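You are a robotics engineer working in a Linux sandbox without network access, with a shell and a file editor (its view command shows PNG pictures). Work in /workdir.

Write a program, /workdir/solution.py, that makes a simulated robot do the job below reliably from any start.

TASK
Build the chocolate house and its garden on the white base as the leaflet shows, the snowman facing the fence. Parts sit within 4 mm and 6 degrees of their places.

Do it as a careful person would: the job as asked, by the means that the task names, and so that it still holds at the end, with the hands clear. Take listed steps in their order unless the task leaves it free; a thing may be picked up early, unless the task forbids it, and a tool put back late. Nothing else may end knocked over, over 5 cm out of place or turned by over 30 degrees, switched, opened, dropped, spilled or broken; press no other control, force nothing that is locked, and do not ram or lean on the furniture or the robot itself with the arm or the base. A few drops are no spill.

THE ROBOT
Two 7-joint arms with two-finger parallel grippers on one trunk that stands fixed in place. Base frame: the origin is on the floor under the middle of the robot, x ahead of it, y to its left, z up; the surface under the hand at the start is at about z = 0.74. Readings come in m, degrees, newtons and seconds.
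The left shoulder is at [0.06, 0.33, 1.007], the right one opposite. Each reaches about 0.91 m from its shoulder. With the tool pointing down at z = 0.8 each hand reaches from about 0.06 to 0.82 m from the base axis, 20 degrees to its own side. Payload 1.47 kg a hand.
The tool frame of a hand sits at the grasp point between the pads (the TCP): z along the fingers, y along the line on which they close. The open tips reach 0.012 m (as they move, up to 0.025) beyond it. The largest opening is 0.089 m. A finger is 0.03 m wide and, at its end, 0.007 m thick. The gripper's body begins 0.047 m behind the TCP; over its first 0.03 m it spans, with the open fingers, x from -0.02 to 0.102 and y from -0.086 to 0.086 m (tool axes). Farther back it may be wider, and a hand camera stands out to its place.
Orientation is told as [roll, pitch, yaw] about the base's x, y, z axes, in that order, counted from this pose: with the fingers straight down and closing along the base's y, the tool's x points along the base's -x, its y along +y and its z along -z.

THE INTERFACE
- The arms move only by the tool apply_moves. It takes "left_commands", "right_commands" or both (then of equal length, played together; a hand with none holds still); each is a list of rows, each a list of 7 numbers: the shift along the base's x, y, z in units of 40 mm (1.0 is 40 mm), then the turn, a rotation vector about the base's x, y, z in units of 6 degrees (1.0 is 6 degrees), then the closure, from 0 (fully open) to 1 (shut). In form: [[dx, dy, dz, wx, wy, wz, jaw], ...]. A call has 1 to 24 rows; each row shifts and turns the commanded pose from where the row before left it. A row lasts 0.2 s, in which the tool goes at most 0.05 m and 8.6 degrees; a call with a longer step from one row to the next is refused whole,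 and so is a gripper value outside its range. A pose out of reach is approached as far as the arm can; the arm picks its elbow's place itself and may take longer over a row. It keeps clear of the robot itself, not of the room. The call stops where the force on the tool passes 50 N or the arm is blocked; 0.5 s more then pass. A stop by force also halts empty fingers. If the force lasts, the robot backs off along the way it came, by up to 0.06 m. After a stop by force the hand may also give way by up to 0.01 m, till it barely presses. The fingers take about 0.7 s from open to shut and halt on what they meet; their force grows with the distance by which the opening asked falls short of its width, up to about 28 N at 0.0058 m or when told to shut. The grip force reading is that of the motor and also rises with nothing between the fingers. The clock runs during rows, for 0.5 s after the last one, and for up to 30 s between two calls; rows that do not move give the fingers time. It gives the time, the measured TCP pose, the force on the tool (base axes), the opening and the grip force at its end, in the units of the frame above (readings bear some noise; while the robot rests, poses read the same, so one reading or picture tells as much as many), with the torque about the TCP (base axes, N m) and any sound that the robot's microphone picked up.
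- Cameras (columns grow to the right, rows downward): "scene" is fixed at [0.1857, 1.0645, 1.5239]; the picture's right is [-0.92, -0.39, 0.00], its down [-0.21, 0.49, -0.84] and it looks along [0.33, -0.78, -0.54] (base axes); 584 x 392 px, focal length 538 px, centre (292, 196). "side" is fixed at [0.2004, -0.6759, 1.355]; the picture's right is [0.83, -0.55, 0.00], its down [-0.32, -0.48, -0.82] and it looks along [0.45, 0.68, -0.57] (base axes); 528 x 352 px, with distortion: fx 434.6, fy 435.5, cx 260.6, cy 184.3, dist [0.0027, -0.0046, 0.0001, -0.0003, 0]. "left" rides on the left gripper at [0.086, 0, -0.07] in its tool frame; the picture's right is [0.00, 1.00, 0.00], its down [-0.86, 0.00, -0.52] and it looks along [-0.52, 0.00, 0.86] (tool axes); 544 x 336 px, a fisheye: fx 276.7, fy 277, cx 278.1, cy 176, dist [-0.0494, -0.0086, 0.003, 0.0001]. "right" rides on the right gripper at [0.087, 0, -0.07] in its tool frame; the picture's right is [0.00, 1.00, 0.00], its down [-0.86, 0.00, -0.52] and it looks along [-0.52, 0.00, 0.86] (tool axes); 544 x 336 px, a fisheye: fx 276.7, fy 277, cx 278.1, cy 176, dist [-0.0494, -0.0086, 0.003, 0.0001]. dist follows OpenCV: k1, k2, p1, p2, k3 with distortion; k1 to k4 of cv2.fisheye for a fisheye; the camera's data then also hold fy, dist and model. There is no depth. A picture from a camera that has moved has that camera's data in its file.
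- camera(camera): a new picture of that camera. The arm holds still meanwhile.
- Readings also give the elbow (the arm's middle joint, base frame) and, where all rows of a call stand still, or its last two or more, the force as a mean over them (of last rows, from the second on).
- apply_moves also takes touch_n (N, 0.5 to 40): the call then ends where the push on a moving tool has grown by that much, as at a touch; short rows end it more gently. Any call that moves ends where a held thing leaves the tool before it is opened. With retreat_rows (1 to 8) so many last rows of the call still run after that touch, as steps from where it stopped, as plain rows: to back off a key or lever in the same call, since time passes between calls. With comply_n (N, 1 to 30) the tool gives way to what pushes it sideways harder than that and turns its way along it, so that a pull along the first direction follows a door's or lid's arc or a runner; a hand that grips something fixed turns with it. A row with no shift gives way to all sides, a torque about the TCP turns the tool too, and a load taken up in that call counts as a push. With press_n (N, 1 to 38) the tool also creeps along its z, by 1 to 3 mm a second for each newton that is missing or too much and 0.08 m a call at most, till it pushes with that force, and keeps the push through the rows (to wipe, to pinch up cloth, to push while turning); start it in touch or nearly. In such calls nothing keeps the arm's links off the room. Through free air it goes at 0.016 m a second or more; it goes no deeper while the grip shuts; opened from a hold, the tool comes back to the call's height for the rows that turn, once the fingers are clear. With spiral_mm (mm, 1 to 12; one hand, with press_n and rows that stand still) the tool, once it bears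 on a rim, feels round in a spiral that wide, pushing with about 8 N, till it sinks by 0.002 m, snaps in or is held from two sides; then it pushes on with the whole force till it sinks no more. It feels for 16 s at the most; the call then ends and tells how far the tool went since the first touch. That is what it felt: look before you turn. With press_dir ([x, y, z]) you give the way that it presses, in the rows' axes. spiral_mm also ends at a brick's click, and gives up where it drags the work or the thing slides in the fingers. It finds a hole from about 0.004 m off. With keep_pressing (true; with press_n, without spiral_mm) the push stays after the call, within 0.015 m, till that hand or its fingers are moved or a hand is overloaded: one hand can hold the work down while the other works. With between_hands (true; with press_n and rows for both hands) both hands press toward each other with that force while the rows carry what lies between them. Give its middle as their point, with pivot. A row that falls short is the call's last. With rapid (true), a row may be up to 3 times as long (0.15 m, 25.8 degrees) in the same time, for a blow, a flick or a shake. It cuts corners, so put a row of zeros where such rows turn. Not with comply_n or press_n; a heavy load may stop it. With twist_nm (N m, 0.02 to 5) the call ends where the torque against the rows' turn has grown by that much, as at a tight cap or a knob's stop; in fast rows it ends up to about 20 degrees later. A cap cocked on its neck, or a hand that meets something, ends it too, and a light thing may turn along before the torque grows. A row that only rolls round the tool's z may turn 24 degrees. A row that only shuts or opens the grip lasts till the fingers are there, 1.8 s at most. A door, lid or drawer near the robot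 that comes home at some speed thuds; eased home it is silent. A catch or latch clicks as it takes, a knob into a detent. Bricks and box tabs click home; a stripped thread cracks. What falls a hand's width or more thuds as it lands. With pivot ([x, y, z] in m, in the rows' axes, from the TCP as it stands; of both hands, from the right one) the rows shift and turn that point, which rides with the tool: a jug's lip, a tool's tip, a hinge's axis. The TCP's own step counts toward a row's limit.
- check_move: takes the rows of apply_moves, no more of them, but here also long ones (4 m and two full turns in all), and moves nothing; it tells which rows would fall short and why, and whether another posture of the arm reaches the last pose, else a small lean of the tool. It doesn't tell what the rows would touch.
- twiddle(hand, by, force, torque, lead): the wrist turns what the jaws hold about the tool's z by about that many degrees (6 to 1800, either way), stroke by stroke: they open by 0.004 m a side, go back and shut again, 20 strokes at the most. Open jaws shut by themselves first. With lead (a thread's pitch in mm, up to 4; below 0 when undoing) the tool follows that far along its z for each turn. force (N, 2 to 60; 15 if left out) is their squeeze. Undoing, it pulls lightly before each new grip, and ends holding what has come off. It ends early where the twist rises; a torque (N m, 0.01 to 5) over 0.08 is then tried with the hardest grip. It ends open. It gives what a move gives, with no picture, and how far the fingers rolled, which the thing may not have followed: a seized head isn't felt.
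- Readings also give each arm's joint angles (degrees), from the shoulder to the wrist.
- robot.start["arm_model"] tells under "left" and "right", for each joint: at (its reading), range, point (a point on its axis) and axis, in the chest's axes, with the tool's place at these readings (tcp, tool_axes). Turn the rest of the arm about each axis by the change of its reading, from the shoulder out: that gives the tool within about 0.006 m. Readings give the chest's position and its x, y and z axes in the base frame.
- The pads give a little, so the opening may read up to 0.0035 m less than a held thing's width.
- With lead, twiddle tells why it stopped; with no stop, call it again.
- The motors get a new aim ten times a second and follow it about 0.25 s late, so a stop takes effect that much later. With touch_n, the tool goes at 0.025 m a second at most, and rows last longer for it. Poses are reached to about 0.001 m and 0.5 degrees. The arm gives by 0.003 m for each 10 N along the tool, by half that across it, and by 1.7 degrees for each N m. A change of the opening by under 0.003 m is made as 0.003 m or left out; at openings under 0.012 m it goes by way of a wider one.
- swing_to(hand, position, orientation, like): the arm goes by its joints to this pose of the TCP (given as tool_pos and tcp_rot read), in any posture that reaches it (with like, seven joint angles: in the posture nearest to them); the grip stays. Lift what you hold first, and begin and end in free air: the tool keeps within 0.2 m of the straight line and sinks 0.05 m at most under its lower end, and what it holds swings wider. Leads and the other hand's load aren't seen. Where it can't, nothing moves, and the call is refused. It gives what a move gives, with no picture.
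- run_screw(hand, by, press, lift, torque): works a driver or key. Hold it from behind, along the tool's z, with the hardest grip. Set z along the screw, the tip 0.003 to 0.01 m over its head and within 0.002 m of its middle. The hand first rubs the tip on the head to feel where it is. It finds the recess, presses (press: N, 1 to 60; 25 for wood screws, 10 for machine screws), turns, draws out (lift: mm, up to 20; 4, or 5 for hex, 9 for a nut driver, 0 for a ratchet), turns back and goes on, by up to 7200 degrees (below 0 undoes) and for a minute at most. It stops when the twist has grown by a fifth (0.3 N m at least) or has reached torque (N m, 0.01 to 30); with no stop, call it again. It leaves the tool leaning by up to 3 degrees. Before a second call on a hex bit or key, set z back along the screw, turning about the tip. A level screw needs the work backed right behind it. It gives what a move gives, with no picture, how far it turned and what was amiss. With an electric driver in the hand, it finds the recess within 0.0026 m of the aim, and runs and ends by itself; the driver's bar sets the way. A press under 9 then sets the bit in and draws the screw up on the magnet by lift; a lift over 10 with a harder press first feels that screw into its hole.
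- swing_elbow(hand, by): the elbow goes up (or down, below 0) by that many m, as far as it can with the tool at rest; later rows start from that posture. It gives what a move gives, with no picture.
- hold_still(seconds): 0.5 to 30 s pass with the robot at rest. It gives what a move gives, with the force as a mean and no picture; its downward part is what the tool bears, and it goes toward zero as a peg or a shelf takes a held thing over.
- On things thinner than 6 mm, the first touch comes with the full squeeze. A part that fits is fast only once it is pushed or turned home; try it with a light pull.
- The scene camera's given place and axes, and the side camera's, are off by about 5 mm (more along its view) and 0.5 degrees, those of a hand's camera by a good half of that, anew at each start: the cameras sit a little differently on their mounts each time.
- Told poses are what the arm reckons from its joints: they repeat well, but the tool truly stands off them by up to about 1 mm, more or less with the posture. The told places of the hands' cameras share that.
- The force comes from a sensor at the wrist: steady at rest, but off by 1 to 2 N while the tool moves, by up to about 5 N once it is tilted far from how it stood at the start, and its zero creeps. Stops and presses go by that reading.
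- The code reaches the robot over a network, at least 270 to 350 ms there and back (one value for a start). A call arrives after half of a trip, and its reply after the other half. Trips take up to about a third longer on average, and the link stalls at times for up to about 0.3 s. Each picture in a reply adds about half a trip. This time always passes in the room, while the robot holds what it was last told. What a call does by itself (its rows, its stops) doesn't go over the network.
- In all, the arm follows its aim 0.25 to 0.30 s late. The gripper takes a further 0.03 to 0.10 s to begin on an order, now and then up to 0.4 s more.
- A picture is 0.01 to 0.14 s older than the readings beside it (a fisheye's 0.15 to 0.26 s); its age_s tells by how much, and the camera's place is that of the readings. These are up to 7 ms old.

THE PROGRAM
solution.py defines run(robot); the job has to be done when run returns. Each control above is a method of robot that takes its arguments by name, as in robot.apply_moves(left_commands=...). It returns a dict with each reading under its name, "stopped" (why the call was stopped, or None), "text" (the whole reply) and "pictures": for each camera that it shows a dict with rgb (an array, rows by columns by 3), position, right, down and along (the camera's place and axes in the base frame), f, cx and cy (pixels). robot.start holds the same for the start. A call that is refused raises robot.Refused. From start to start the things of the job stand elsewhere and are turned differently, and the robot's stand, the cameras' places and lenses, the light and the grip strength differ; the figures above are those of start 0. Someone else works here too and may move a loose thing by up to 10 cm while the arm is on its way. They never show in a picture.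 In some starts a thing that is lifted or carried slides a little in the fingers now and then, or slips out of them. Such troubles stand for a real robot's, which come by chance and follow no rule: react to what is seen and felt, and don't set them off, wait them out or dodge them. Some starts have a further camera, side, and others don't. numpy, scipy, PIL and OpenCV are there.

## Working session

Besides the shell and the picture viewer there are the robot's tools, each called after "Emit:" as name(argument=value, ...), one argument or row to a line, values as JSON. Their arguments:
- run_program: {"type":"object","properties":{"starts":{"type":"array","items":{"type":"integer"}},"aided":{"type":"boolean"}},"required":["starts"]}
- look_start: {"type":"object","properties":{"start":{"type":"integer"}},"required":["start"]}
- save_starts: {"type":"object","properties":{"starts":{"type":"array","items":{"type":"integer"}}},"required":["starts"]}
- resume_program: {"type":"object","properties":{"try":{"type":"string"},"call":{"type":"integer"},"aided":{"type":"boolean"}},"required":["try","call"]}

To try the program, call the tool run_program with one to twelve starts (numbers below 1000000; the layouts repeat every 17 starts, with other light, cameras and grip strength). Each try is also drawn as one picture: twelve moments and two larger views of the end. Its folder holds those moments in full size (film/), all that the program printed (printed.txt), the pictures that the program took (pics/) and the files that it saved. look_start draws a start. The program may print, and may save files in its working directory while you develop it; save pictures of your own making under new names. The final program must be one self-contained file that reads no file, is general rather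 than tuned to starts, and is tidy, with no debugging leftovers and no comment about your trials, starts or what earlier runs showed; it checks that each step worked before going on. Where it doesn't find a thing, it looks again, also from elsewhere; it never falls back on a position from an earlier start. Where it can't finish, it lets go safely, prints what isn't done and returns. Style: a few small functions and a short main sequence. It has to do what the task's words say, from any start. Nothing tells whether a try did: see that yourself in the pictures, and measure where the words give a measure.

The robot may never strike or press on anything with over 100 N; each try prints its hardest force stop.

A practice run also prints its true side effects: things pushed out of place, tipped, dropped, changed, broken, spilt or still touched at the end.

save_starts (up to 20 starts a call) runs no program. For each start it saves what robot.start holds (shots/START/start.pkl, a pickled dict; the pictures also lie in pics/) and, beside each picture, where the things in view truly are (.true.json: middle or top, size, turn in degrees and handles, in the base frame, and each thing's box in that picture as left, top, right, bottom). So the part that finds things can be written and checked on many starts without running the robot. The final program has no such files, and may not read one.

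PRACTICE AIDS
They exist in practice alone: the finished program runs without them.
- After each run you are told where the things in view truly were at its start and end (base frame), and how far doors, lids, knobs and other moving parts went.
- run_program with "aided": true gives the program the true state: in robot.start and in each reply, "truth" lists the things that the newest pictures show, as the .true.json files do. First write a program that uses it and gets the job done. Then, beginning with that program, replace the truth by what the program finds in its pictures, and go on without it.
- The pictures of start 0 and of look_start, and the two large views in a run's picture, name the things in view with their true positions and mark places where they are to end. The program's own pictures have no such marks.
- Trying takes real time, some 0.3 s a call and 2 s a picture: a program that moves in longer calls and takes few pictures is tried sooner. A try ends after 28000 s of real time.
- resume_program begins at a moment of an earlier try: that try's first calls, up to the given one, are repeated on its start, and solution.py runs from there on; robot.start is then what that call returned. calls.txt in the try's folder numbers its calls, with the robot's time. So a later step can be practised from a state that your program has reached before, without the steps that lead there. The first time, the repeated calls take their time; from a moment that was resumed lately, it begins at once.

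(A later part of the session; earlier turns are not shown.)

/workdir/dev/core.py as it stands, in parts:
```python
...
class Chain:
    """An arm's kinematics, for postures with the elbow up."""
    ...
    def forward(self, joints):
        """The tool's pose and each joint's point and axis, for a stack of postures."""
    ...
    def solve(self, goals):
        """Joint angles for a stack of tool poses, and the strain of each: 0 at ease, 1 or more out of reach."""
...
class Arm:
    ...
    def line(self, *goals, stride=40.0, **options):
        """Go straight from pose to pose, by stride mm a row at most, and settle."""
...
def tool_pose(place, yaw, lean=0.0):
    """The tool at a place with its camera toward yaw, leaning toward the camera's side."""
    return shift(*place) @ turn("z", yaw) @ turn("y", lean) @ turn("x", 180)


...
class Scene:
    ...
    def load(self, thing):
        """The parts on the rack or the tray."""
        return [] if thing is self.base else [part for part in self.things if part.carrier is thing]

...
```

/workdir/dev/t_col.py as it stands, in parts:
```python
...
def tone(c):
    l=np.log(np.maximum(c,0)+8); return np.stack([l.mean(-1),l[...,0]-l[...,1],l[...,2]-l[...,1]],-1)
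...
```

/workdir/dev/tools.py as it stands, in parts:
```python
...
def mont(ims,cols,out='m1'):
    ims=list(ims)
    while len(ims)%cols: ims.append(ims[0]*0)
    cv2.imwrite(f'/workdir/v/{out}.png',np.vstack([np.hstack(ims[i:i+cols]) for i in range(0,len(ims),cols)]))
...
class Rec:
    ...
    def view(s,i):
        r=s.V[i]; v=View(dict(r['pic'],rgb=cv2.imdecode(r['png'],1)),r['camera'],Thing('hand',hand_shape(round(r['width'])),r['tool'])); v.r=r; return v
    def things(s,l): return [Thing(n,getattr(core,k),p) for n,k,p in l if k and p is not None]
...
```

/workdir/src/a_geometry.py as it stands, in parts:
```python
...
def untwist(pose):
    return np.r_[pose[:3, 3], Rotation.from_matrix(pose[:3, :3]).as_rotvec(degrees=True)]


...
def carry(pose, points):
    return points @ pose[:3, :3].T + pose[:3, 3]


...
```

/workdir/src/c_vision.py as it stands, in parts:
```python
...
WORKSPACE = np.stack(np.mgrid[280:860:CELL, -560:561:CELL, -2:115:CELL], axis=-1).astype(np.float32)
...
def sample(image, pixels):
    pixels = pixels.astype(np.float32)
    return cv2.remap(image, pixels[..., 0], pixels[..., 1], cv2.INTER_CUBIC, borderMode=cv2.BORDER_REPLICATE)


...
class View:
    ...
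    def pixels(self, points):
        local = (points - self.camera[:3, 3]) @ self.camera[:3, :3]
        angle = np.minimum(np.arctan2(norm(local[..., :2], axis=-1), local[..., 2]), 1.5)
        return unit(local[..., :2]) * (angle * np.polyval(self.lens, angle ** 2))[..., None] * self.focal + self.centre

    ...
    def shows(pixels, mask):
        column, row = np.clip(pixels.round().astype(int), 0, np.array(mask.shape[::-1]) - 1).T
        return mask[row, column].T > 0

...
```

```bash
cd /workdir; cat src/f_scene.py src/g_plan.py
```

```text
# ---------------------------------------------------------------- the table and what is on it

class Scene:
    """Both arms, and what is known of the things on the table."""

    def __init__(self, robot):
        self.arms = [Arm(robot, side) for side in ("left", "right")]
        self.table = 740.0
        self.base = Thing("base", BASE, shift(0, 0, self.table + BOARD))
        self.things = []

    def explore(self):
        """Find the base, calibrate the cameras on it and then find all the rest."""
        self.find(self.base, [arm.look() for arm in self.arms])
        views = []
        for arm in self.arms:
            self.use(arm)
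            arm.opening = 21
            views += calibrate(arm, self.base) + self.survey(arm)
        self.table = self.base.pose[2, 3] - BOARD
        level = shift(0, 0, self.table)
        rack, tray = (Thing(*board, shift(0, 0, self.table + BOARD)) for board in (("rack", RACK), ("tray", TRAY)))
        for board, load in ((rack, ON_RACK), (tray, ON_TRAY)):
            self.find(board, views, [Part(kind, shift(x, y, -SOCKET), board) for kind, x, y in load])
        self.things.append(Part(WAFERS, shift(0, -77.3, 0), tray))
        for kind in (ROOFS, ROOFS, BODIES, HEADS):
            self.find(Part(kind, level), views)

    def use(self, arm):
        for other in self.arms:
            if other is not arm:
                other.park()

    def survey(self, arm, further=0.0):
        """Pictures of an arm's half of the table."""
        self.use(arm)
        views = []
        for x, y, yaw, lean in ((480, 280, 180, -12), (590, 330, 0, -35), (510, 60, 25 * -arm.sign, -25)):
            arm.travel(arm.aloft(tool_pose((x + further, y * arm.sign, TRAVEL_HEIGHT), yaw + further / 2, lean)))
            views.append(arm.look())
        return views

    def find(self, thing, views, load=()):
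        """Find a thing anywhere on the table, by its load if it has one; look from elsewhere if need be."""
        self.things = [other for other in self.things if other is not thing and other not in load]
        for further in (0, -50, 50, None):
            if self.recognise(thing, list(load) or [thing], views):
                self.things += [thing, *load]
                return
            if further is not None:
                views = [view for arm in self.arms for view in self.survey(arm, further)]
        raise Trouble(f"the {thing.name} is nowhere to be seen")

    def recognise(self, thing, traced, views):
        """Put a thing at the best of the poses that its colours suggest; tell whether its outline agrees."""
        spin = thing.shape not in (BODY, HEAD)
        trials = []
        for pose, score in likely_poses(thing, traced, views, self.table, range(0, 360, 6) if spin else [0], 8):
            thing.pose = pose
            if score > 0.08 and all(thing.distance(other) > -8 for other in self.things):
                others = self.things + traced
                best = sorted(views, key=lambda view: -len(view.outline(traced[-1], others)[0])
                              / norm(view.camera[:3, 3] - pose[:3, 3]) ** 2)[:3]
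                share = fit(thing, best, others, (12, 12, 0, 0, 0, 7 * spin), traced)
                trials.append((score * share ** 2, share, thing.pose, best))
        if not trials:
            return False
        _, share, thing.pose, best = max(trials, key=lambda trial: trial[0])
        if isinstance(thing, Part) and thing.kind.face:
            thing.kind.face(thing, best, self.things)
        return share > 0.35

    def load(self, thing):
        """The parts on the rack or the tray."""
        return [] if thing is self.base else [part for part in self.things if part.carrier is thing]

    def measure(self, thing, views, doubt):
        """Fit a standing thing, and the board under it, to close views; tell whether it is there."""
        root = thing.carrier or thing
        before, spin = root.pose, thing.shape not in (BODY, HEAD, STICK)
        traced = self.load(root) or [root]
        turning = any(other.shape not in (BODY, HEAD, STICK) for other in traced)
        fit(root, views, self.things, (doubt, doubt, 0, 0, 0, doubt / 2 * turning), traced)
        share = fit(root, views, self.things, (1, 1, 1, 0, 0, 0.5 * turning), traced)
        if thing is not root:
            share = fit(thing, views, self.things, (1, 1, 0, 0, 0, spin))
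        if share < 0.5:
            root.pose = before
        return share >= 0.5

    def find_again(self, thing, arm):
        root = thing.carrier or thing
        self.find(root, self.survey(arm), self.load(root))

    def bounds(self):
        """The table, and the space behind the farthest thing, where the leaflet stands."""
        back = max(carry(thing.pose, thing.shape.points)[:, 0].max() for thing in self.things)
        return [Thing("table", BEYOND, shift(0, 0, self.table)),
                Thing("leaflet", BEYOND, shift(back + 15, 0, self.table) @ turn("y", -75))]


# ---------------------------------------------------------------- choosing a hand and a hold

Move = collections.namedtuple("Move", "cost part arm grasp start_turn carrier seat final")


def crowding(tool, opening, obstacles, rises=(0, 35, 70)):
    """A cost for the hand coming near things on its way down to a pose; infinite if it would touch."""
    hands = [Thing("hand", hand_shape(opening), shift(0, 0, rise) @ tool) for rise in rises]
    cost = 0.0
    for thing in obstacles:
        if thing.shape is BEYOND or norm(thing.pose[:2, 3] - tool[:2, 3]) < 280:
            room = min(hand.distance(thing) for hand in hands)
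            if room < 1:
                return np.inf
            cost += max(0.0, 1 - room / 10) ** 2
    return cost


def easiest(scene, arm, part, site, placing):
    """For each hold of a part standing at a site: the lowest cost, and the turn of the part that gives it."""
    kind = part.kind
    obstacles = [thing for thing in scene.things if thing is not part] + scene.bounds()
    tools = np.array([[site @ spin @ grasp for spin in kind.turns] for grasp in kind.grasps])
    strain = np.maximum(*[arm.chain.solve(shift(0, 0, rise) @ tools.reshape(-1, 4, 4))[1] for rise in (0, 100)])
    costs = np.where(strain < 0.95, 2 * strain ** 2, np.inf).reshape(tools.shape[:2]) + 1.5 * (1 + tools[..., 2, 2])
    costs += np.array([[0.6 * abs(grasp[2, 0])] for grasp in kind.grasps])
    if placing:
        costs += 0.15 * (1 + tools[..., :3, 0] @ unit(scene.base.pose[:3, 3] - site[:3, 3]))
    opening = kind.release if placing else kind.opening
    found = []
    for row, poses in zip(costs, tools):
        best = np.inf, None
        for index in np.argsort(row):
            if row[index] < best[0]:
                best = min(best, (row[index] + crowding(poses[index], opening, obstacles), kind.turns[index]),
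                           key=lambda option: option[0])
        found.append(best)
    return found


def best_move(scene, part, start, carrier, seat, final=True):
    """The easiest way to bring a part from a pose to a seat, given on its carrier or else on the table."""
    goal = carrier.pose @ seat if carrier else seat
    moves = []
    for arm in scene.arms:
        ends = zip(easiest(scene, arm, part, start, False), easiest(scene, arm, part, goal, True))
        for grasp, ((first, start_turn), (second, end_turn)) in zip(part.kind.grasps, ends):
            if first + second < np.inf:
                moves.append(Move(first + second, part, arm, grasp, start_turn, carrier, seat @ end_turn, final))
    return min(moves, key=lambda move: move.cost, default=Move(np.inf, *[None] * 7))


def rests(scene, part, seat):
    """Places where a part may wait to be taken anew: a vacant seat like its own, or a clear patch of the table."""
    if part.kind.rests is not None:
        return [(scene.base, other) for other in [*vacant(scene, part.kind), *part.kind.rests] if other is not seat]
    spots = [shift(x, y, scene.table) for x in range(340, 661, 40) for y in range(-260, 261, 40)]
    others = np.concatenate([carry(thing.pose, thing.shape.points[::5]) for thing in scene.things if thing is not part])
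    room = [min(110, norm(others[:, :2] - spot[:2, 3], axis=1).min()) - 0.1 * norm(spot[:2, 3] - (470, 0))
            if scene.base.distance(part.at(spot)) > 20 else -np.inf for spot in spots]
    return [(None, spots[index] @ turn("z", yaw)) for index in np.argsort(room)[:-3:-1]
            for yaw in ((0,) if part.kind is BODIES else (0, 90, 180, 270))]


def vacant(scene, kind):
    return [seat for seat in kind.seats if not any(getattr(thing, "seat", None) is seat for thing in scene.things)]


def plan(scene, part, seat):
    """The next move for a part: straight to its seat, or to a rest from which it can be taken there."""
    best = best_move(scene, part, part.pose, scene.base, seat)
    if best.cost > 4:
        for carrier, rest in rests(scene, part, seat):
            first = best_move(scene, part, part.pose, carrier, rest, final=False)
            if first.cost + 2 < best.cost:
                second = best_move(scene, part, carrier.pose @ rest if carrier else rest, scene.base, seat)
                best = min(best, first._replace(cost=first.cost + second.cost + 2), key=lambda move: move.cost)
    if best.cost == np.inf:
        raise Trouble(f"no hand can bring the {part.name} to its place")
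    return best


def choose(scene, kind):
    """The vacant seat that is hardest to fill, and the spare part that suits it best."""
    spare = [thing for thing in scene.things if getattr(thing, "kind", None) is kind and thing.seat is None]
    options = [min(((best_move(scene, part, part.pose, scene.base, seat).cost, part, seat) for part in spare),
                   key=lambda option: option[0]) for seat in vacant(scene, kind)]
    return max(options, key=lambda option: option[0])[1:]


def side_pose(scene, move):
    """A pose from which the hand sees a part at right angles to the way that it will hold it."""
    tool, arm = move.part.pose @ move.start_turn @ move.grasp, move.arm
    place = np.r_[move.part.pose[:2, 3], scene.table + 155]
    inward = unit((arm.chain.shoulder - place) * (1, 1, 0))
    options = [(abs(abs(yaw) - 90) / 40 + abs(lean) / 40 + back / 80,
                tool_pose(place + back * inward, bearing(tool[:3, 0]) + yaw, lean))
               for yaw in (-120, -90, -60, 60, 90, 120, 180) for lean in (0, -20, 15) for back in (0, 40, 80, 120)]
    costs = np.array([cost for cost, _ in options]) + 3 * arm.chain.solve([pose for _, pose in options])[1] ** 4
    if move.part.kind is HEADS:
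        costs += [3 * max(0.0, 0.3 + pose[:3, 0] @ move.part.pose[:3, 1]) for _, pose in options]
    for index in np.argsort(costs):
        if crowding(options[index][1], move.part.kind.opening, scene.things + scene.bounds(), (0,)) < 0.1:
            return options[index][1]
    return arm.aloft(tool)
```

```bash
cd /workdir; cat src/h_job.py; cat dev/hook.py; cat dev/build.sh
```

```text
# ---------------------------------------------------------------- the job

HOVER = 14.0


def approach(scene, part, seat):
    """Bring a hand over a part and measure it from two sides. Returns the move to make."""
    for _ in range(6):
        move = plan(scene, part, seat)
        arm, views = move.arm, []
        scene.use(arm)
        arm.opening = part.kind.opening
        arm.travel(side_pose(scene, move))
        views.append(arm.look())
        if not scene.measure(part, views, 12):
            scene.find_again(part, arm)
            continue
        if part.kind.face:
            part.kind.face(part, views, scene.things)
            move = plan(scene, part, seat)
            if move.arm is not arm:
                continue
        before = part.pose
        arm.travel(shift(0, 0, 45) @ part.pose @ move.start_turn @ move.grasp)
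        views.append(arm.look())
        if not scene.measure(part, views[1:], 4) or not scene.measure(part, views, 2):
            continue
        if (not part.kind.face or part.kind.face(part, views, scene.things)) and norm(gap(before, part.pose)) < 12:
            return move
    raise Trouble(f"the {part.name} can't be made out")


def pick(scene, move):
    """Take a part and lift it clear of its socket; False if it wasn't caught."""
    arm, part, kind = move.arm, move.part, move.part.kind
    part.pose = part.pose @ move.start_turn
    tool = part.pose @ move.grasp
    arm.line(tool, stride=10, touch_n=7)
    if norm(gap(arm.pose, tool)) < 2.5:
        arm.grip(kind.squeeze)
        arm.look()
    dbg("picked", gap(arm.pose, tool), arm.width, arm.squeeze)
    if norm(gap(arm.pose, tool)) > 2.5 or abs(arm.width - kind.width) > 3:
        arm.grip(kind.opening)
        arm.line(shift(0, 0, 60) @ arm.pose)
        return False
    part.carrier = Thing("pads", None, np.eye(4), arm)
    part.local = twist(untwist(inv(arm.pose) @ tool) * (1, 0, 1, 0, 1, 0)) @ inv(move.grasp)
    arm.line(shift(0, 0, HOVER) @ arm.pose, stride=5)
    arm.line(shift(0, 0, 100) @ arm.pose)
    check_hold(scene, part, arm.look())
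    return True


def check_hold(scene, part, view):
    """See that the part is still in the hand, and how it lies there."""
    pads = part.carrier
    if abs(pads.carrier.width - part.kind.width) > 3:
        raise Trouble(f"the {part.name} left the hand")
    fit(pads, [view], scene.things, (0, 0.5, 0, 0.2, 0, 0.2), [part])


def seat_pose(move):
    return move.carrier.pose @ move.seat if move.carrier else move.seat


def tool_for(move, height):
    """Where the tool must be for the held part to stand that high over its seat."""
    return seat_pose(move) @ shift(0, 0, height) @ inv(move.part.pose) @ move.arm.pose


def offset(move):
    """Where the part is, seen from its seat."""
    return untwist(inv(seat_pose(move)) @ move.part.pose)


def sight(scene, move, doubt):
    """Look at the held part and the base together."""
    view = move.arm.look()
    check_hold(scene, move.part, view)
    if move.carrier and not scene.measure(scene.base, [view], doubt):
        raise Trouble("the base is not where it was")


def aim(scene, move):
    """Bring the held part exactly over its seat."""
    for _ in range(3):
        sight(scene, move, 3)
        error = offset(move)
        dbg("aim", error)
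        move.arm.nudge(tool_for(move, HOVER))
        if norm(error[:2]) < 1.5 and abs(error[5]) < 0.8:
            return


def place(scene, move):
    """Carry the held part to its seat, set it in and let go."""
    arm, part, kind = move.arm, move.part, move.part.kind
    rise = scene.base.pose[:3, :3] @ kind.slant * max(40, scene.table + 115 - seat_pose(move)[2, 3])
    arm.travel(shift(*rise) @ tool_for(move, HOVER))
    sight(scene, move, 10)
    arm.line(shift(*rise) @ tool_for(move, HOVER), tool_for(move, HOVER), stride=10, touch_n=7)
    for attempt in range(5):
        aim(scene, move)
        down = -seat_pose(move)[:3, 2]
        arm.line(shift(*down * (offset(move)[2] + 0.7)) @ arm.pose, stride=1.5, touch_n=4 if kind.squeeze else 8)
        dbg("down", offset(move), arm.force)
        if offset(move)[2] > 2.5 and attempt > 1 and not kind.squeeze and kind is not ROOFS:
            arm.play([np.zeros(6)] * 2, press_n=12, spiral_mm=3, press_dir=down.tolist())
            dbg("spiral", offset(move), arm.force)
        if offset(move)[2] < 2.5 or attempt == 4:
            break
        arm.line(shift(*down * (offset(move)[2] - HOVER)) @ arm.pose, stride=5)
    NOTES.append("%s%s%d%s" % (part.name[-4:], arm.side[0].upper(), attempt, "" if offset(move)[2] < 2.5 else "!%.0f" % offset(move)[2]))
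    arm.grip(kind.release)
    part.carrier, part.local = move.carrier, move.seat
    arm.line(shift(*45 * unit(rise)) @ arm.pose, stride=10)
    return fit(part, [arm.look()], scene.things, (3, 3, 0, 0, 0, 3 * (len(kind.turns) < 3)))


def build(scene, kind):
    """Fill one vacant seat with a part of this kind."""
    part, seat = choose(scene, kind)
    try:
      for _ in range(6):
        move = approach(scene, part, seat)
        dbg("move", part.name, move.arm.side, "cost %.2f" % move.cost, untwist(move.grasp), move.final)
        if pick(scene, move):
            place(scene, move)
            if move.final:
                part.seat = seat
                return
      raise Trouble(f"the {part.name} would not go into its place")
    except Trouble as trouble:
        NOTES.append("<%d %s>" % (_CLOCK[0], trouble)); dbg("TROUBLE", trouble)
        for arm in scene.arms:
            if arm.pose[2, 3] < 1050: arm.look(); arm.grip(40)
        part.carrier, part.local, part.seat = scene.base, seat, seat


def run(robot):
    scene = Scene(robot)
    scene.explore()
    dbg("found", *[(t.name, untwist(t.pose)[[0, 1, 2, 5]].round()) for t in scene.things if not t.carrier])
    for kind in LEAFLET:
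        while vacant(scene, kind):
            build(scene, kind)
    for arm in scene.arms:
        arm.park()


# ======== dev hook
import pickle as _pk, time as _time, traceback as _tb
np.set_printoptions(precision=2, suppress=True, linewidth=200)
NOTES=[]; LOG=[]; TRUTH={}; _views=[]; _t0=_time.time(); _CLOCK=[0]
_SH={id(v):k for k,v in list(globals().items()) if isinstance(v,Shape)}
def _th(t): return (t.name,_SH.get(id(t.shape)),None if t.pose is None else t.pose.copy())
_logf=open('log.txt','w')
def dbg(*a): print('%.0f'%_CLOCK[0],*a,file=_logf,flush=True)
class _Rob:
    def __init__(s,r): s._r=r; s.start=r.start; s.Refused=r.Refused; s.last=r.start; s.n=0; s.npic=0
    def __getattr__(s,n):
        f=getattr(s._r,n)
        def g(**k):
            r=f(**k); s.n+=1
            if n=='camera': s.pic=r; s.npic+=1
            elif 'time_s' in r:
                s.last=r; _CLOCK[0]=r['time_s']
                ex=[l for l in r['text'].split('\n') if l and not l.startswith(('left_','right_','chest','time_s','left joints','right joints','truth'))]
                if ex: dbg('   call',s.n,n,{a:b for a,b in k.items() if 'commands' not in a},' | '.join(ex)[:300])
            return r
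        return g
_look=Arm.look
def _look2(self,*a,**k):
    v=_look(self,*a,**k); r=self.robot.pic; p=r['pictures'][self.side]
    v.idx=len(_views); v.truth=r.get('truth'); v.call=self.robot.n
    _views.append(dict(png=cv2.imencode('.png',p['rgb'])[1],pic={k:x for k,x in p.items() if k!='rgb'},camera=v.camera.copy(),tool=v.hand.pose.copy(),width=self.width,side=self.side,truth=v.truth,call=v.call,t=_CLOCK[0]))
    return v
Arm.look=_look2
_fit=fit
def fit(thing,views,others,spans,traced=None,**k):
    things=traced or [thing]; p0=thing.pose; before=[_th(t) for t in things]; sh=_fit(thing,views,others,spans,traced,**k)
    LOG.append(dict(before=before,after=[_th(t) for t in things],views=[v.idx for v in views],others=[_th(t) for t in others if t not in things],spans=spans,frame=p0,share=sh))
    dbg('   fit#%d'%(len(LOG)-1),thing.name,len(things),'v',[v.idx for v in views],'share %.2f'%sh,untwist(inv(p0)@thing.pose))
    return sh
def truths(r,name):
    out=[]
    for t in r or []:
        if t['name']==name: out.append(t)
    return out
_run=globals().get('run')
def run(robot):
    R=_Rob(robot)
    try: (globals().get('experiment') or _run)(R)
    except Exception: print(_tb.format_exc()[-400:])
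    print(' '.join(NOTES)); print('calls',R.n,'pics',R.npic,'sim %.0f real %.0f'%(_CLOCK[0],_time.time()-_t0))
    _pk.dump(dict(views=_views,fits=LOG),open('rec.pkl','wb'))
_TN={'gable':'gable wall','side wall':'side wall','door':'door slab','tree':'fir tree','fence':'fence panel','roof':'roof slab','candy stick':'candy stick',"snowman's body":'snowman body','wafer':'wafer roll'}
def _tr(part,view):
    ts=truths(view.truth,_TN.get(part.name))
    if not ts: return None
    c=(part.shape.points.min(0)+part.shape.points.max(0))/2; w=carry(part.pose,c)
    t=min(ts,key=lambda t:norm(np.array(t['centre'])*1e3-w))
    return ((np.array(t['centre'])*1e3-w)@part.pose[:3,:3]).round(1),'tilt',t['tilt'],'dyaw %.1f'%((t['yaw']-bearing(part.pose[:3,0])+90)%180-90)
if 'check_hold' in globals():
    _ch=check_hold
    def check_hold(scene,part,view):
        dbg('  truth-held',part.name,_tr(part,view),'w',part.carrier.carrier.width); return _ch(scene,part,view)
#!/bin/bash
# usage: build.sh [extra files]
cd /workdir; cat src/*.py "$@" > solution.py; cat src/*.py > dev/core.py; python3 -m py_compile solution.py && wc -l solution.py
```

View /workdir/start0/pics/000_scene.png

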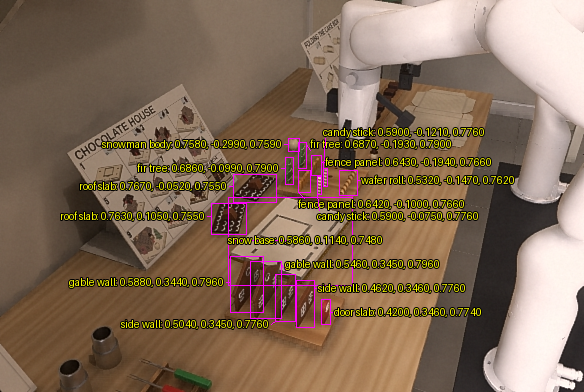

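```bash
cd /workdir; ls runs | tail -20; ls runs/013_start3; cat dev/tools.py; cat dev/t_find.py; cat dev/t_plan.py
```

```text
004_start0
005_start0
006_start0
007_start0
008_start0
009_start0
010_start0
011_start0
012_start0
012_start1
012_start2
013_start0
013_start1
013_start13
013_start3
013_start4
013_start9
014_start3
014_start4
014_start9
calls.txt
film
film.png
log.txt
pics
printed.txt
rec.pkl
solution.py
import sys; sys.path.insert(0,'/workdir/dev')
from core import *
import pickle, glob, json, time
np.set_printoptions(precision=2, suppress=True, linewidth=170)
def load(run,n): return pickle.load(open(glob.glob(f'/workdir/runs/{run}*/{n}.pkl')[0],'rb'))
MOUNT0=shift(86.4,0,-70.1)@turn('y',-31.1)@turn('z',90)
CORR0={'left':twist([0.67,1.7,1.47,-.05,.04,-.01]),'right':twist([2.8,4.4,-5.1,-.16,-.28,-.22])}
def toolof(r,side):
    T=shift(*1000*np.array(r[side+'_tool_pos'])); T[:3,:3]=Rotation.from_euler('xyz',r[side+'_tcp_rot'],degrees=True).as_matrix(); return T@DOWN
def oldview(run,n):
    d=load(run,n); cam=told_camera(d['pic']); tool=cam@inv(MOUNT0)
    if run=='003': side='left' if n[0] in 'bk' else 'right'; d['reply'][side+'_gripper_width']=.089
    else: side=min(('left','right'),key=lambda s:norm(toolof(d['reply'],s)[:3,3]-tool[:3,3]))
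    v=View(d['pic'],cam@CORR0[side],Thing('hand',hand_shape(round(d['reply'][side+'_gripper_width']*1000)),tool)); v.d=d; v.side=side
    return v
def draw(v,things,others=(),scale=3,crop=None,pad=12,label=''):
    im=cv2.resize(np.clip(v.rgb[:,:,::-1],0,255).astype(np.uint8),None,fx=scale,fy=scale,interpolation=cv2.INTER_CUBIC); al=[]
    for t in things:
        p,n=v.outline(t,list(others)); uv=(v.pixels(p)+.5)*scale-.5; al.append(uv)
        for u in uv: cv2.circle(im,(int(round(u[0])),int(round(u[1]))),1,(255,255,0),-1)
    if crop:
        al=np.concatenate(al)
        c=(al.min(0)+al.max(0))/2 if len(al) else np.array([272,168])*scale
        im=cv2.getRectSubPix(im,crop,(float(round(c[0])),float(round(c[1]))))
    im=np.ascontiguousarray(im[::-1,::-1]); cv2.putText(im,label,(3,16),0,.55,(0,255,255),2)
    return im
def mont(ims,cols,out='m1'):
    ims=list(ims)
    while len(ims)%cols: ims.append(ims[0]*0)
    cv2.imwrite(f'/workdir/v/{out}.png',np.vstack([np.hstack(ims[i:i+cols]) for i in range(0,len(ims),cols)]))
import core
class Rec:
    def __init__(s,run):
        s.dir=sorted(glob.glob(f'/workdir/runs/{run}*'),key=len)[0]; d=pickle.load(open(s.dir+'/rec.pkl','rb')); s.V,s.F=d['views'],d['fits']; s.d=d
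    def view(s,i):
        r=s.V[i]; v=View(dict(r['pic'],rgb=cv2.imdecode(r['png'],1)),r['camera'],Thing('hand',hand_shape(round(r['width'])),r['tool'])); v.r=r; return v
    def things(s,l): return [Thing(n,getattr(core,k),p) for n,k,p in l if k and p is not None]
    def fit(s,i,when='after'):
        f=s.F[i]; return s.things(f[when]),[s.view(k) for k in f['views']],s.things(f['others']),f['spans'],f['frame']
    def draw(s,i,scale=2,crop=None,when='after',k=-1):
        t,v,o,_,_=s.fit(i,when); return draw(v[k],t,o+t,scale,crop,label=f'#{i} {s.F[i]["share"]:.2f}')
from tools import *
def rec(thing,traced,views,known,table,verbose):
    spin=thing.shape not in (BODY,HEAD); out=[]; t0=time.time(); L=likely_poses(thing,traced,views,known,table); t1=time.time()-t0
    for pose,score in L:
        if score<.5*L[0][1]: continue
        for fl in ([0,180] if spin else [0]):
            c=thing.shape.middle; thing.pose=pose@shift(*c)@turn('z',fl)@shift(*-c); others=known+traced
            best=sorted(views,key=lambda view:-len(view.outline(traced[-1],others)[0])/norm(view.camera[:3,3]-pose[:3,3])**2)[:3]
            sh=fit(thing,best,others,(12,12,0,0,0,7*spin),traced); out.append((score*sh**2,score,sh,thing.pose))
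    out.sort(key=lambda o:-o[0]); thing.pose=out[0][3]
    print('  %-8s %.1fs/%.1fs'%(thing.name[-8:],t1,time.time()-t0),' | '.join('%.2f %.2f %s'%(o[1],o[2],untwist(o[3])[[0,1,5]].round().astype(int)) for o in out[:3]))
for s in map(int,sys.argv[1:]):
    R=Rec(f'013_start{s}'); print(s); views=[R.view(i) for i in range(2,18)]
    k=[i for i,f in enumerate(R.F) if f['after'][0][0]=="snowman's head"][0]; t,v,o,_,_=R.fit(k); table=t[0].pose[2,3]
    base=Thing('base',BASE,shift(0,0,756)); rec(base,[base],[R.view(0),R.view(1)],[],740,1)
    known=[x for x in o if x.name=='base']
    for n,sh,load in (('rack',RACK,ON_RACK),('tray',TRAY,ON_TRAY)):
        b=Thing(n,sh,shift(0,0,table+16)); l=[Part(kk,shift(x,y,-10),b) for kk,x,y in load]; rec(b,l,views,known,table,1); known+=[b]+l
    for kind in (ROOFS,ROOFS,BODIES,HEADS):
        p=Part(kind,shift(0,0,table)); rec(p,[p],views,known,table,1); known.append(p)
import sys; sys.path.insert(0,'/workdir/dev')
from t_col import *
KN={'gable wall':GABLES,'side wall':WALLS,'door slab':DOORS,'fir tree':TREES,'fence panel':FENCES,'roof slab':ROOFS,'candy stick':STICKS,'snowman body':BODIES}
HEADS_AT={0:(511,-330),1:(460,-364),2:(420,8),3:(720,-148),5:(592,-300),6:(732,-268),8:(464,-244),9:(784,-252),11:(792,-224),12:(564,-416),16:(412,-208)}
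class Rob:
    def __init__(s,k): s.start=pickle.load(open(f'/workdir/shots/{k}/start.pkl','rb'))
def true_scene(s):
    sc=Scene(Rob(s)); T=truth_things(s); g=lambda n:[t for t in T if t.name==n]
    sc.base.pose=g('snow base')[0].pose
    rack=Thing('rack',RACK,g('door slab')[0].pose@shift(0,84,10)); tray=Thing('tray',TRAY,sorted(g('fir tree'),key=lambda t:-t.pose[1,3])[0].pose@shift(47,-77,10))
    sc.things=[sc.base,rack,tray]+[Part(k,shift(x,y,-10),b) for b,l in ((rack,ON_RACK),(tray,ON_TRAY)) for k,x,y in l]+[Part(WAFERS,shift(0,-77.3),tray)]
    sc.things+=[Part(KN[t.name],t.pose) for t in g('roof slab')+g('snowman body')]+[Part(HEADS,shift(*HEADS_AT.get(s,(750,-380)),740)@turn('z',s*77))]
    return sc
if __name__=='__main__':
  for s in map(int,sys.argv[1:]):
    sc=true_scene(s); out=[]; t0=time.time()
    for kind in LEAFLET:
        while vacant(sc,kind) and any(getattr(t,'kind',0) is kind and t.seat is None for t in sc.things):
            part,seat=choose(sc,kind)
            for _ in range(3):
                try: m=plan(sc,part,seat)
                except Trouble as e: out.append('!!'+kind.name[-4:]); part.carrier,part.local=sc.base,seat; break
                sp=side_pose(sc,m); st=m.arm.chain.solve([sp])[1][0]
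                lean=np.degrees(np.arcsin(-m.grasp[2,0]))
                out.append('%s%s%s %.1f/%d%s'%('' if m.final else '*',kind.name[-4:],m.arm.side[0].upper(),m.cost,round(lean),' s%.1f'%st if st>.8 else ''))
                part.carrier,part.local=m.carrier,m.seat
                if m.final: break
            part.seat=seat
    print(s,'|'.join(out),'%.0fs'%(time.time()-t0),flush=True)
```

```bash
cd /workdir; cat runs/013_start*/log.txt runs/014*/log.txt | grep "   call" | sed -E 's/^[0-9]+ +call [0-9]+ //; s/\{[^}]*\}//; s/-?[0-9]+(\.[0-9]+)?/N/g' | tr '|' '\n' | sed -E 's/^ +//' | cut -c1-200 | sort | uniq -c | sort -rn | head -30; grep -h -B3 -A2 "other arm" runs/013_start*/log.txt | cut -c1-260 | head -30
```

```text
    127 apply_moves  stops so far: N, the hardest at N N
     72 apply_moves  stopped in row N (right hand): the force on the tool changed by as much as was asked; the commanded pose now lies on the row's line, as far along as the tool got
     49 apply_moves  stopped in row N (left hand): the force on the tool changed by as much as was asked; the commanded pose now lies on the row's line, as far along as the tool got
     34 swing_to  stops so far: N, the hardest at N N
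     15 apply_moves  stops so far: N, the hardest at N N 
     13 stopped in row N (right hand): the force on the tool changed by as much as was asked; the commanded pose now lies on the row's line, as far along as the tool got
     13 apply_moves  the right tool went since the first touch: [N, N, N]
      7 apply_moves  the right tool went since the first touch: [N, N, N] 
      6 apply_moves  the left tool went since the first touch: [N, N, N]
      4 stops so far: N, the hardest at N N
      4 apply_moves  heard: thud
      3 stopped in row N (right hand): it sank and bears again, or is held from two sides; the commanded pose is now the measured one
      2 stopped in row N (right hand): the held thing left the tool; the commanded pose is now the measured one
      2 apply_moves  stopped in row N (left hand): the held thing left the tool; the commanded pose is now the measured one
      1 stopped in row N (right hand): the force on the tool passed its limit at N N (the readings are from after the stop); the commanded pose is now the measured one
      1 stopped in row N (left hand): it sank and bears again, or is held from two sides; the commanded pose is now the measured one
      1 apply_moves  the left tool went since the first touch: [N, N, N] 
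      1 apply_moves  right hand out of reach, approached as far as the arm can: row N (row N: the arm would meet the other arm; short by N m and N degrees)
      1 apply_moves  heard: thud 
591 picked [ 0.31 -0.17 -0.4   0.3   0.15  0.  ] 23.5 25.9
596   truth-held roof (array([ 0.9,  0.3, -3.2]), 'tilt', 0, 'dyaw -0.0') w 23.5
596    fit#193 pads 1 v [75] share 0.72 [-0.   -0.81 -0.    0.16 -0.   -0.02]
602    call 263 apply_moves {} right hand out of reach, approached as far as the arm can: row 1 (row 1: the arm would meet the other arm; short by 0.004 m and 0.0 degrees)
602 TROUBLE the right arm fell short: None
604    call 265 apply_moves {} heard: thud
```

```bash
cd /workdir; f=$(grep -l "other arm" runs/013_start*/log.txt); echo $f; d=$(dirname $f); grep -E "^ *26[0-4]\b" $d/calls.txt | cut -c1-400; grep " move " $f | tail -12 | cut -c1-150 | head -3; grep -B6 -A6 "left the tool" runs/013_start13/log.txt | cut -c1-200; python3 - <<'E'
import pickle
s=pickle.load(open('/workdir/shots/0/start.pkl','rb'))
print(s.keys()); print(s['arm_model']['right']['point'], s['arm_model']['right']['range'])
E
```

```text
runs/013_start3/log.txt
260 595.9 s camera
261 598.7 s apply_moves
262 601.3 s swing_to
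263 602.4 s apply_moves
264 602.7 s camera
362 move side wall left cost 0.11 [  0.     0.    63.82 180.     0.     0.  ] True
418 move door left cost 0.95 [   0.    -14.79   46.89 -122.05  122.05   10.68] True
586 move roof right cost 2.41 [   3.67   -0.     41.86   -0.   -156.     -0.  ] True
414    fit#142 side wall 1 v [44] share 0.82 [-0.43 -0.02  0.    0.    0.    0.02]
414    fit#143 rack 2 v [43, 44] share 0.79 [ 0.33 -0.06  0.    0.    0.   -0.26]
414    fit#144 rack 2 v [43, 44] share 0.77 [ 0.    0.04  0.14  0.    0.   -0.02]
414    fit#145 side wall 1 v [43, 44] share 0.85 [ 0.45 -0.01  0.    0.    0.    0.12]
414 move side wall left cost 0.12 [  0.     0.    63.82 180.     0.     0.  ] True
420 picked [-0.08  0.6   0.62 -0.11  0.23 -0.19] 6.7 22.7
424    call 164 apply_moves {} stopped in row 5 (left hand): the held thing left the tool; the commanded pose is now the measured one
424   truth-held side wall (array([  -1. ,   19.7, -115.3]), 'tilt', 46, 'dyaw -0.1') w 0.0
424 TROUBLE the side wall left the hand
437    fit#146 rack 1 v [48] share 0.79 [-12.73   0.71   0.     0.     0.     0.44]
437    fit#147 rack 1 v [48] share 0.79 [-0.05 -0.    0.06  0.    0.    0.02]
437    fit#148 door 1 v [48] share 0.81 [-0.06 -0.01  0.    0.    0.    0.08]
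445    fit#149 rack 1 v [49] share 0.42 [-1.76  3.88  0.    0.    0.   -0.64]
--
1344    fit#420 fence 1 v [155] share 0.62 [ 0.04 -0.08  0.    0.    0.   -1.3 ]
1344    fit#421 tray 2 v [154, 155] share 0.67 [-0.49  0.13  0.    0.    0.    0.02]
1344    fit#422 tray 2 v [154, 155] share 0.67 [ 0.05 -0.04 -0.47  0.    0.   -0.05]
1344    fit#423 fence 1 v [154, 155] share 0.61 [-0.31 -0.06  0.    0.    0.    1.01]
1344 move fence right cost 1.17 [ -2.92   0.    51.57 179.32  -0.    15.69] True
1350 picked [ 0.37 -0.01  0.22 -0.01 -0.06  0.33] 6.7 22.9
1355    call 559 apply_moves {} heard: thud | stopped in row 5 (right hand): the held thing left the tool; the commanded pose is now the measured one
1355   truth-held fence (array([  -0.2,    9. , -120.8]), 'tilt', 90, 'dyaw -1.1') w 0.0
1355 TROUBLE the fence left the hand
1367    fit#424 tray 1 v [159] share 0.64 [-0.75  5.65  0.    0.    0.   -1.28]
1367    fit#425 tray 1 v [159] share 0.64 [-0.02 -0.02 -0.08  0.    0.   -0.01]
1367    fit#426 fence 1 v [159] share 0.64 [ 0.   -0.    0.    0.    0.   -0.01]
1376    fit#427 tray 1 v [160] share 0.57 [-3.68 -1.08  0.    0.    0.    1.18]
dict_keys(['stopped', 'text', 'time_s', 'left_tool_pos', 'left_tcp_rot', 'left_wrist_force', 'left_torque', 'left_gripper_width', 'left_grip_force', 'left_joint angles', 'left_elbow', 'right_tool_pos', 'right_tcp_rot', 'right_wrist_force', 'right_torque', 'right_gripper_width', 'right_grip_force', 'right_joint angles', 'right_elbow', 'chest position', 'chest axes', 'pictures', 'arm_model'])
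[[0.06, -0.33, 0.0], [0.06, -0.33, 0.0], [0.0286, -0.4922, 0.242], [0.0715, -0.4699, 0.2625], [0.354, -0.2634, 0.2922], [0.354, -0.2634, 0.2922], [0.4111, -0.2131, 0.1953]] [[-175.0, 175.0], [-116.0, 118.0], [-175.0, 175.0], [-3.0, 181.0], [-175.0, 175.0], [-95.0, 178.0], [-175.0, 175.0]]
```

```bash
cd /workdir/dev; python3 - <<'E'
from tools import *
R=Rec('013_start3')
import pickle
st=pickle.load(open('/workdir/shots/3/start.pkl','rb'))
ch=Chain(st,'right'); cl=Chain(st,'left')
for i in (75,76):
    T=R.V[i]['tool']; j,s=ch.solve([T]); p=ch.forward(j)[1][0]
    print(i,R.V[i]['side'],untwist(T),T[:3,2],j,s); print(p)
jp=cl.solve([tool_pose((280,500,1060),0)])[0]; print(jp, cl.forward(jp)[1][0])
E
```

```text
75 right [740.95  40.5  897.14 175.32  -2.92  37.51] [ 0.41 -0.02 -0.91] [[ 31.77  54.87   0.    53.31 -16.89  52.72  41.69]] [0.72]
[[  59.9  -330.   1006.9 ]
 [  59.9  -330.   1006.9 ]
 [ 263.65 -203.79 1175.51]
 [ 289.26 -187.89 1132.57]
 [ 586.45   -3.88 1099.27]
 [ 586.45   -3.88 1099.27]
 [ 679.64   43.27 1033.79]]
76 right [383.01 180.39 972.74 151.54  -9.36  89.55] [ 0.87 -0.11 -0.48] [[ 75.87  22.23   0.   102.91 -69.02  68.65 119.24]] [0.]
[[  59.9  -330.   1006.9 ]
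 [  59.9  -330.   1006.9 ]
 [  86.96 -222.45 1278.14]
 [  98.77 -175.37 1258.23]
 [ 178.06  139.43 1124.41]
 [ 178.06  139.43 1124.41]
 [ 252.78  196.82 1044.92]]
[[-37.66 -39.68   0.   135.75  -0.01  83.93 -37.66]] [[  59.9   330.   1006.9 ]
 [  59.9   330.   1006.9 ]
 [ -88.17  215.73 1232.39]
 [ -56.22  240.35 1265.9 ]
 [ 219.87  453.51 1306.79]
 [ 219.87  453.51 1306.79]
 [ 280.01  499.99 1209.8 ]]
```

```bash
cd /workdir/dev; python3 - <<'E'
import json,glob,numpy as np
kit={'gable wall','side wall','door slab','fir tree','fence panel','roof slab','candy stick','snowman body','wafer roll','snow base'}
for s in range(17):
    T={}
    for f in glob.glob(f'/workdir/shots/{s}/**/*.true.json',recursive=True):
        d=json.load(open(f)); d=d if isinstance(d,list) else d.get('things',d)
        for t in d: T[(t['name'],tuple(np.round(t.get('centre',t.get('top',[0,0,0])),2)))]=t
    K=np.array([t['centre'] for t in T.values() if t['name'] in kit])*1e3
    print(s,'x %.0f..%.0f y %.0f..%.0f'%(K[:,0].min(),K[:,0].max(),K[:,1].min(),K[:,1].max()),[(k[0],k[1]) for k in T if k[0] not in kit][:4])
E
```

```text
0 x 420..767 y -299..346 []
1 x 401..717 y -250..386 []
2 x 361..716 y -193..401 []
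3 x 443..753 y -290..354 []
4 x 461..767 y -442..268 []
5 x 387..696 y -212..394 []
6 x 409..730 y -423..283 []
7 x 395..714 y -262..340 []
8 x 410..717 y -353..311 []
9 x 445..694 y -439..276 []
10 x 372..669 y -219..342 []
11 x 480..770 y -332..271 []
12 x 378..714 y -345..305 []
13 x 432..768 y -221..355 []
14 x 407..764 y -297..291 []
15 x 347..724 y -209..394 []
16 x 340..689 y -300..323 []
```

```bash
cd /workdir/dev; python3 - <<'E'
import cv2,numpy as np,glob
ims=[]
for s in range(17):
    f=glob.glob(f'/workdir/shots/{s}/**/*scene.png',recursive=True)[0]; im=cv2.imread(f); im=cv2.resize(im,(438,294),interpolation=cv2.INTER_AREA); cv2.putText(im,str(s),(3,20),0,.7,(0,255,255),2); ims.append(im)
cv2.imwrite('/workdir/v/m1.png',np.vstack([np.hstack(ims[i:i+4]) for i in range(0,16,4)]))
E
```

```text
(no output)
```

View /workdir/v/m1.png

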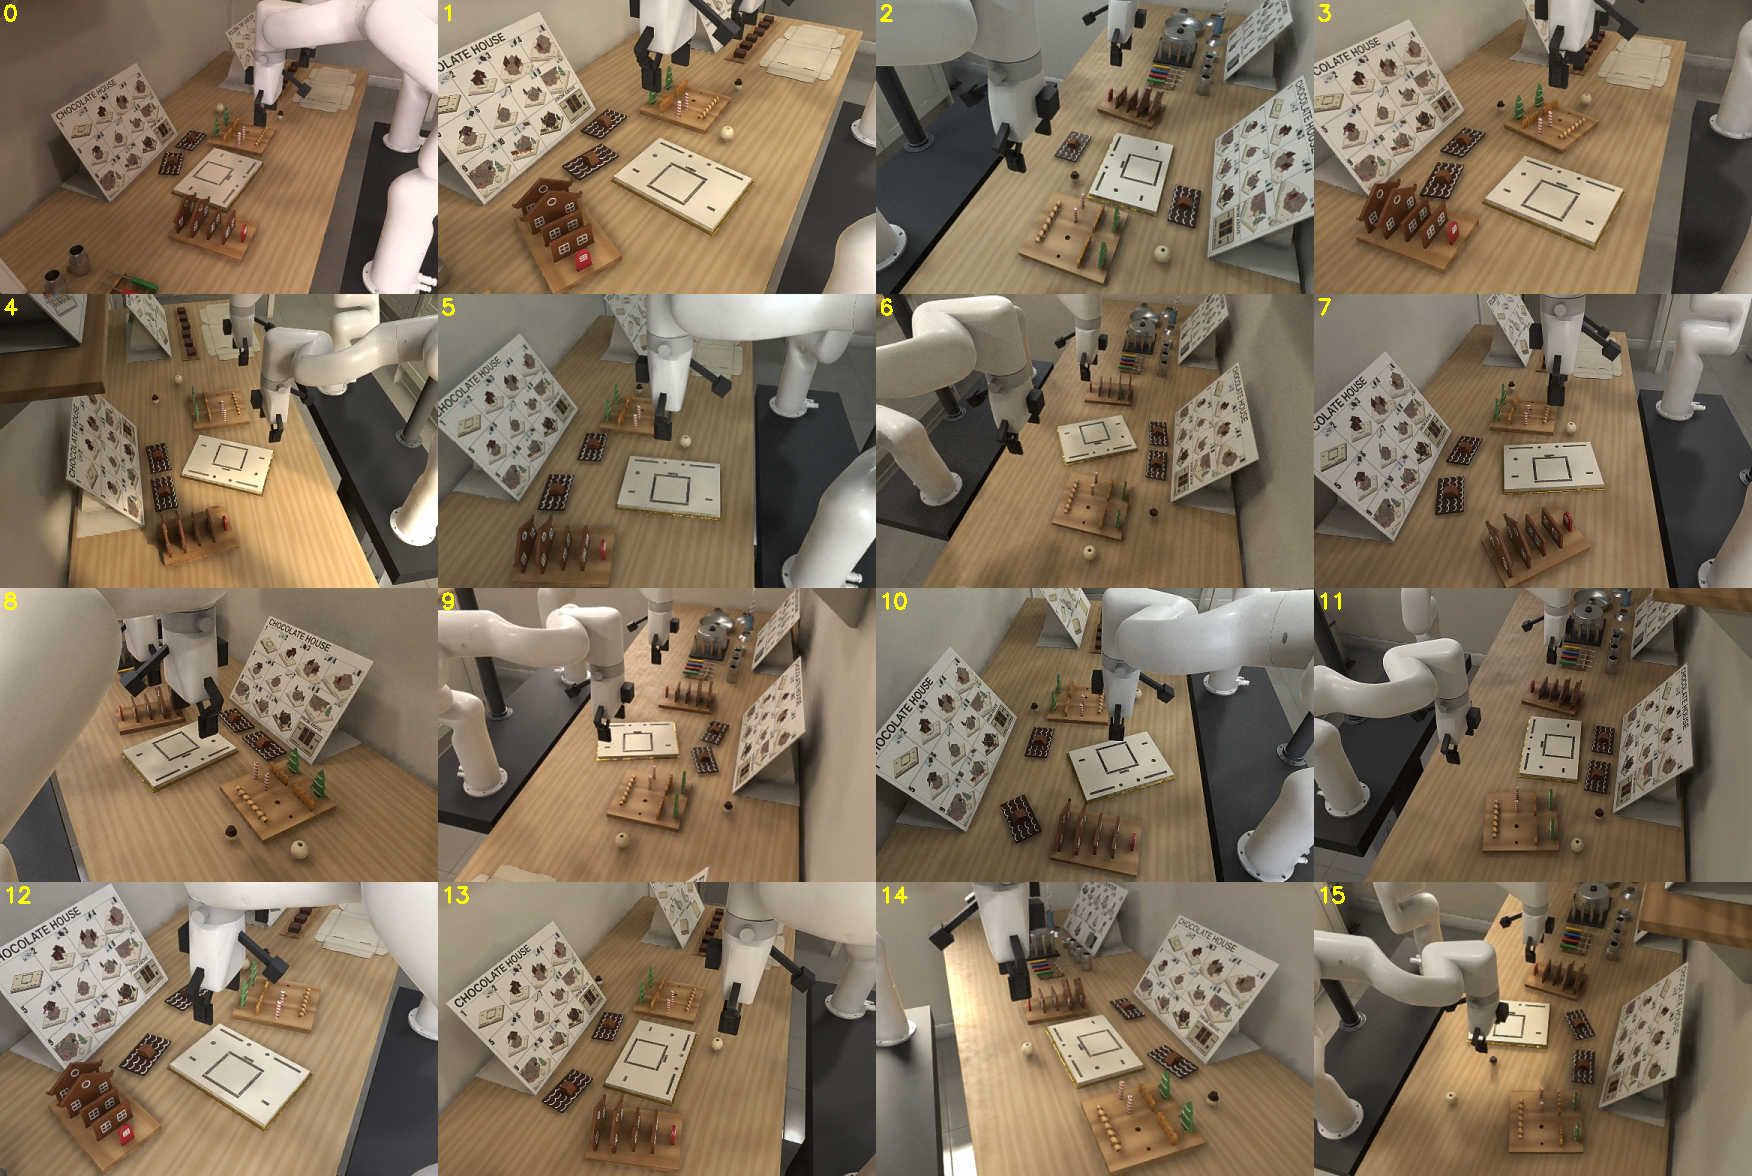

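```bash
cd /workdir/dev; cat > t_face.py <<'E'
from tools import *
R=Rec('013_start3')
def rect(v,t,xs,zs,y):
    X,Z=np.meshgrid(xs,zs); P=carry(t.pose,np.stack([X,0*X+y,Z],-1)); return sample(v.rgb,v.pixels(P))[:,:,::-1].clip(0,255).astype(np.uint8)
ims=[]
for name in ('side wall','door','gable','tree'):
    best={1:[],-1:[]}
    for i,f in enumerate(R.F):
        if f['share']<.6: continue
        for t in R.things(f['after']):
            if t.name!=name: continue
            for k in f['views']:
                e=carry(inv(t.pose),R.V[k]['camera'][:3,3]); s=1 if e[1]>0 else -1
                best[s].append((abs(e[1])/norm(e)**2,k,i,t))
    for s in (1,-1):
        b=sorted(best[s],key=lambda b:-b[0]); seen=[]
        for _,k,i,t in b:
            if k in seen: continue
            seen.append(k); im=np.ascontiguousarray(rect(R.view(k),t,np.arange(-50,50,1/3),np.arange(100,0,-1/3),3.5*s))
            for z in range(0,100,10): cv2.line(im,(0,300-3*z),(6,300-3*z),(0,255,255),1); cv2.line(im,(3*z,294),(3*z,300),(0,255,255),1)
            cv2.putText(im,f'{name} {s} v{k}',(10,16),0,.55,(0,255,255),2); ims.append(im)
            if len(seen)==2: break
mont(ims,4)
for s in (0,1,3,4,9,13):
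    R=Rec(f'013_start{s}'); out=[]
    f=[f for f in R.F if any(o[0]=='wafer' for o in f['others'])][0]; w=[t for t in R.things(f['others']) if t.name=='wafer'][0]
    for k in range(2,18):
        v=R.view(k); P=carry(w.pose,np.array([(x,y,9) for x in np.arange(-55,56,1.) for y in (-2,0,2)])); px=v.pixels(P); ok=v.shows(px,v.clear)
        if ok.mean()<.9: continue
        level=np.log(cv2.GaussianBlur(v.rgb,(0,0),.8)+8); tone=np.dstack([level.mean(2),level[...,0]-level[...,1],level[...,2]-level[...,1]])
        wood=v.pixels(WORKSPACE[:,:,0].reshape(-1,3)+(0,0,740)); c,r=wood[v.shows(wood,v.clear)].round().astype(int).T; tone-=np.median(tone[r,c],axis=0)
        out.append(sample(tone,px[ok][None])[0])
    o=np.concatenate(out); print(s,len(out),o.mean(0),o.std(0),np.percentile(o[:,0],[10,90]))
E
python3 t_face.py
```

```text
0 12 [-0.26  0.12 -0.16] [0.23 0.06 0.06] [-0.58  0.03]
1 6 [-0.05  0.11 -0.12] [0.21 0.05 0.05] [-0.35  0.19]
3 9 [-0.16  0.11 -0.13] [0.24 0.05 0.05] [-0.49  0.14]
4 7 [-0.38  0.13 -0.18] [0.32 0.06 0.07] [-0.81  0.03]
9 8 [-0.08  0.1  -0.13] [0.23 0.05 0.05] [-0.39  0.18]
13 9 [-0.16  0.11 -0.14] [0.23 0.05 0.06] [-0.46  0.11]
```

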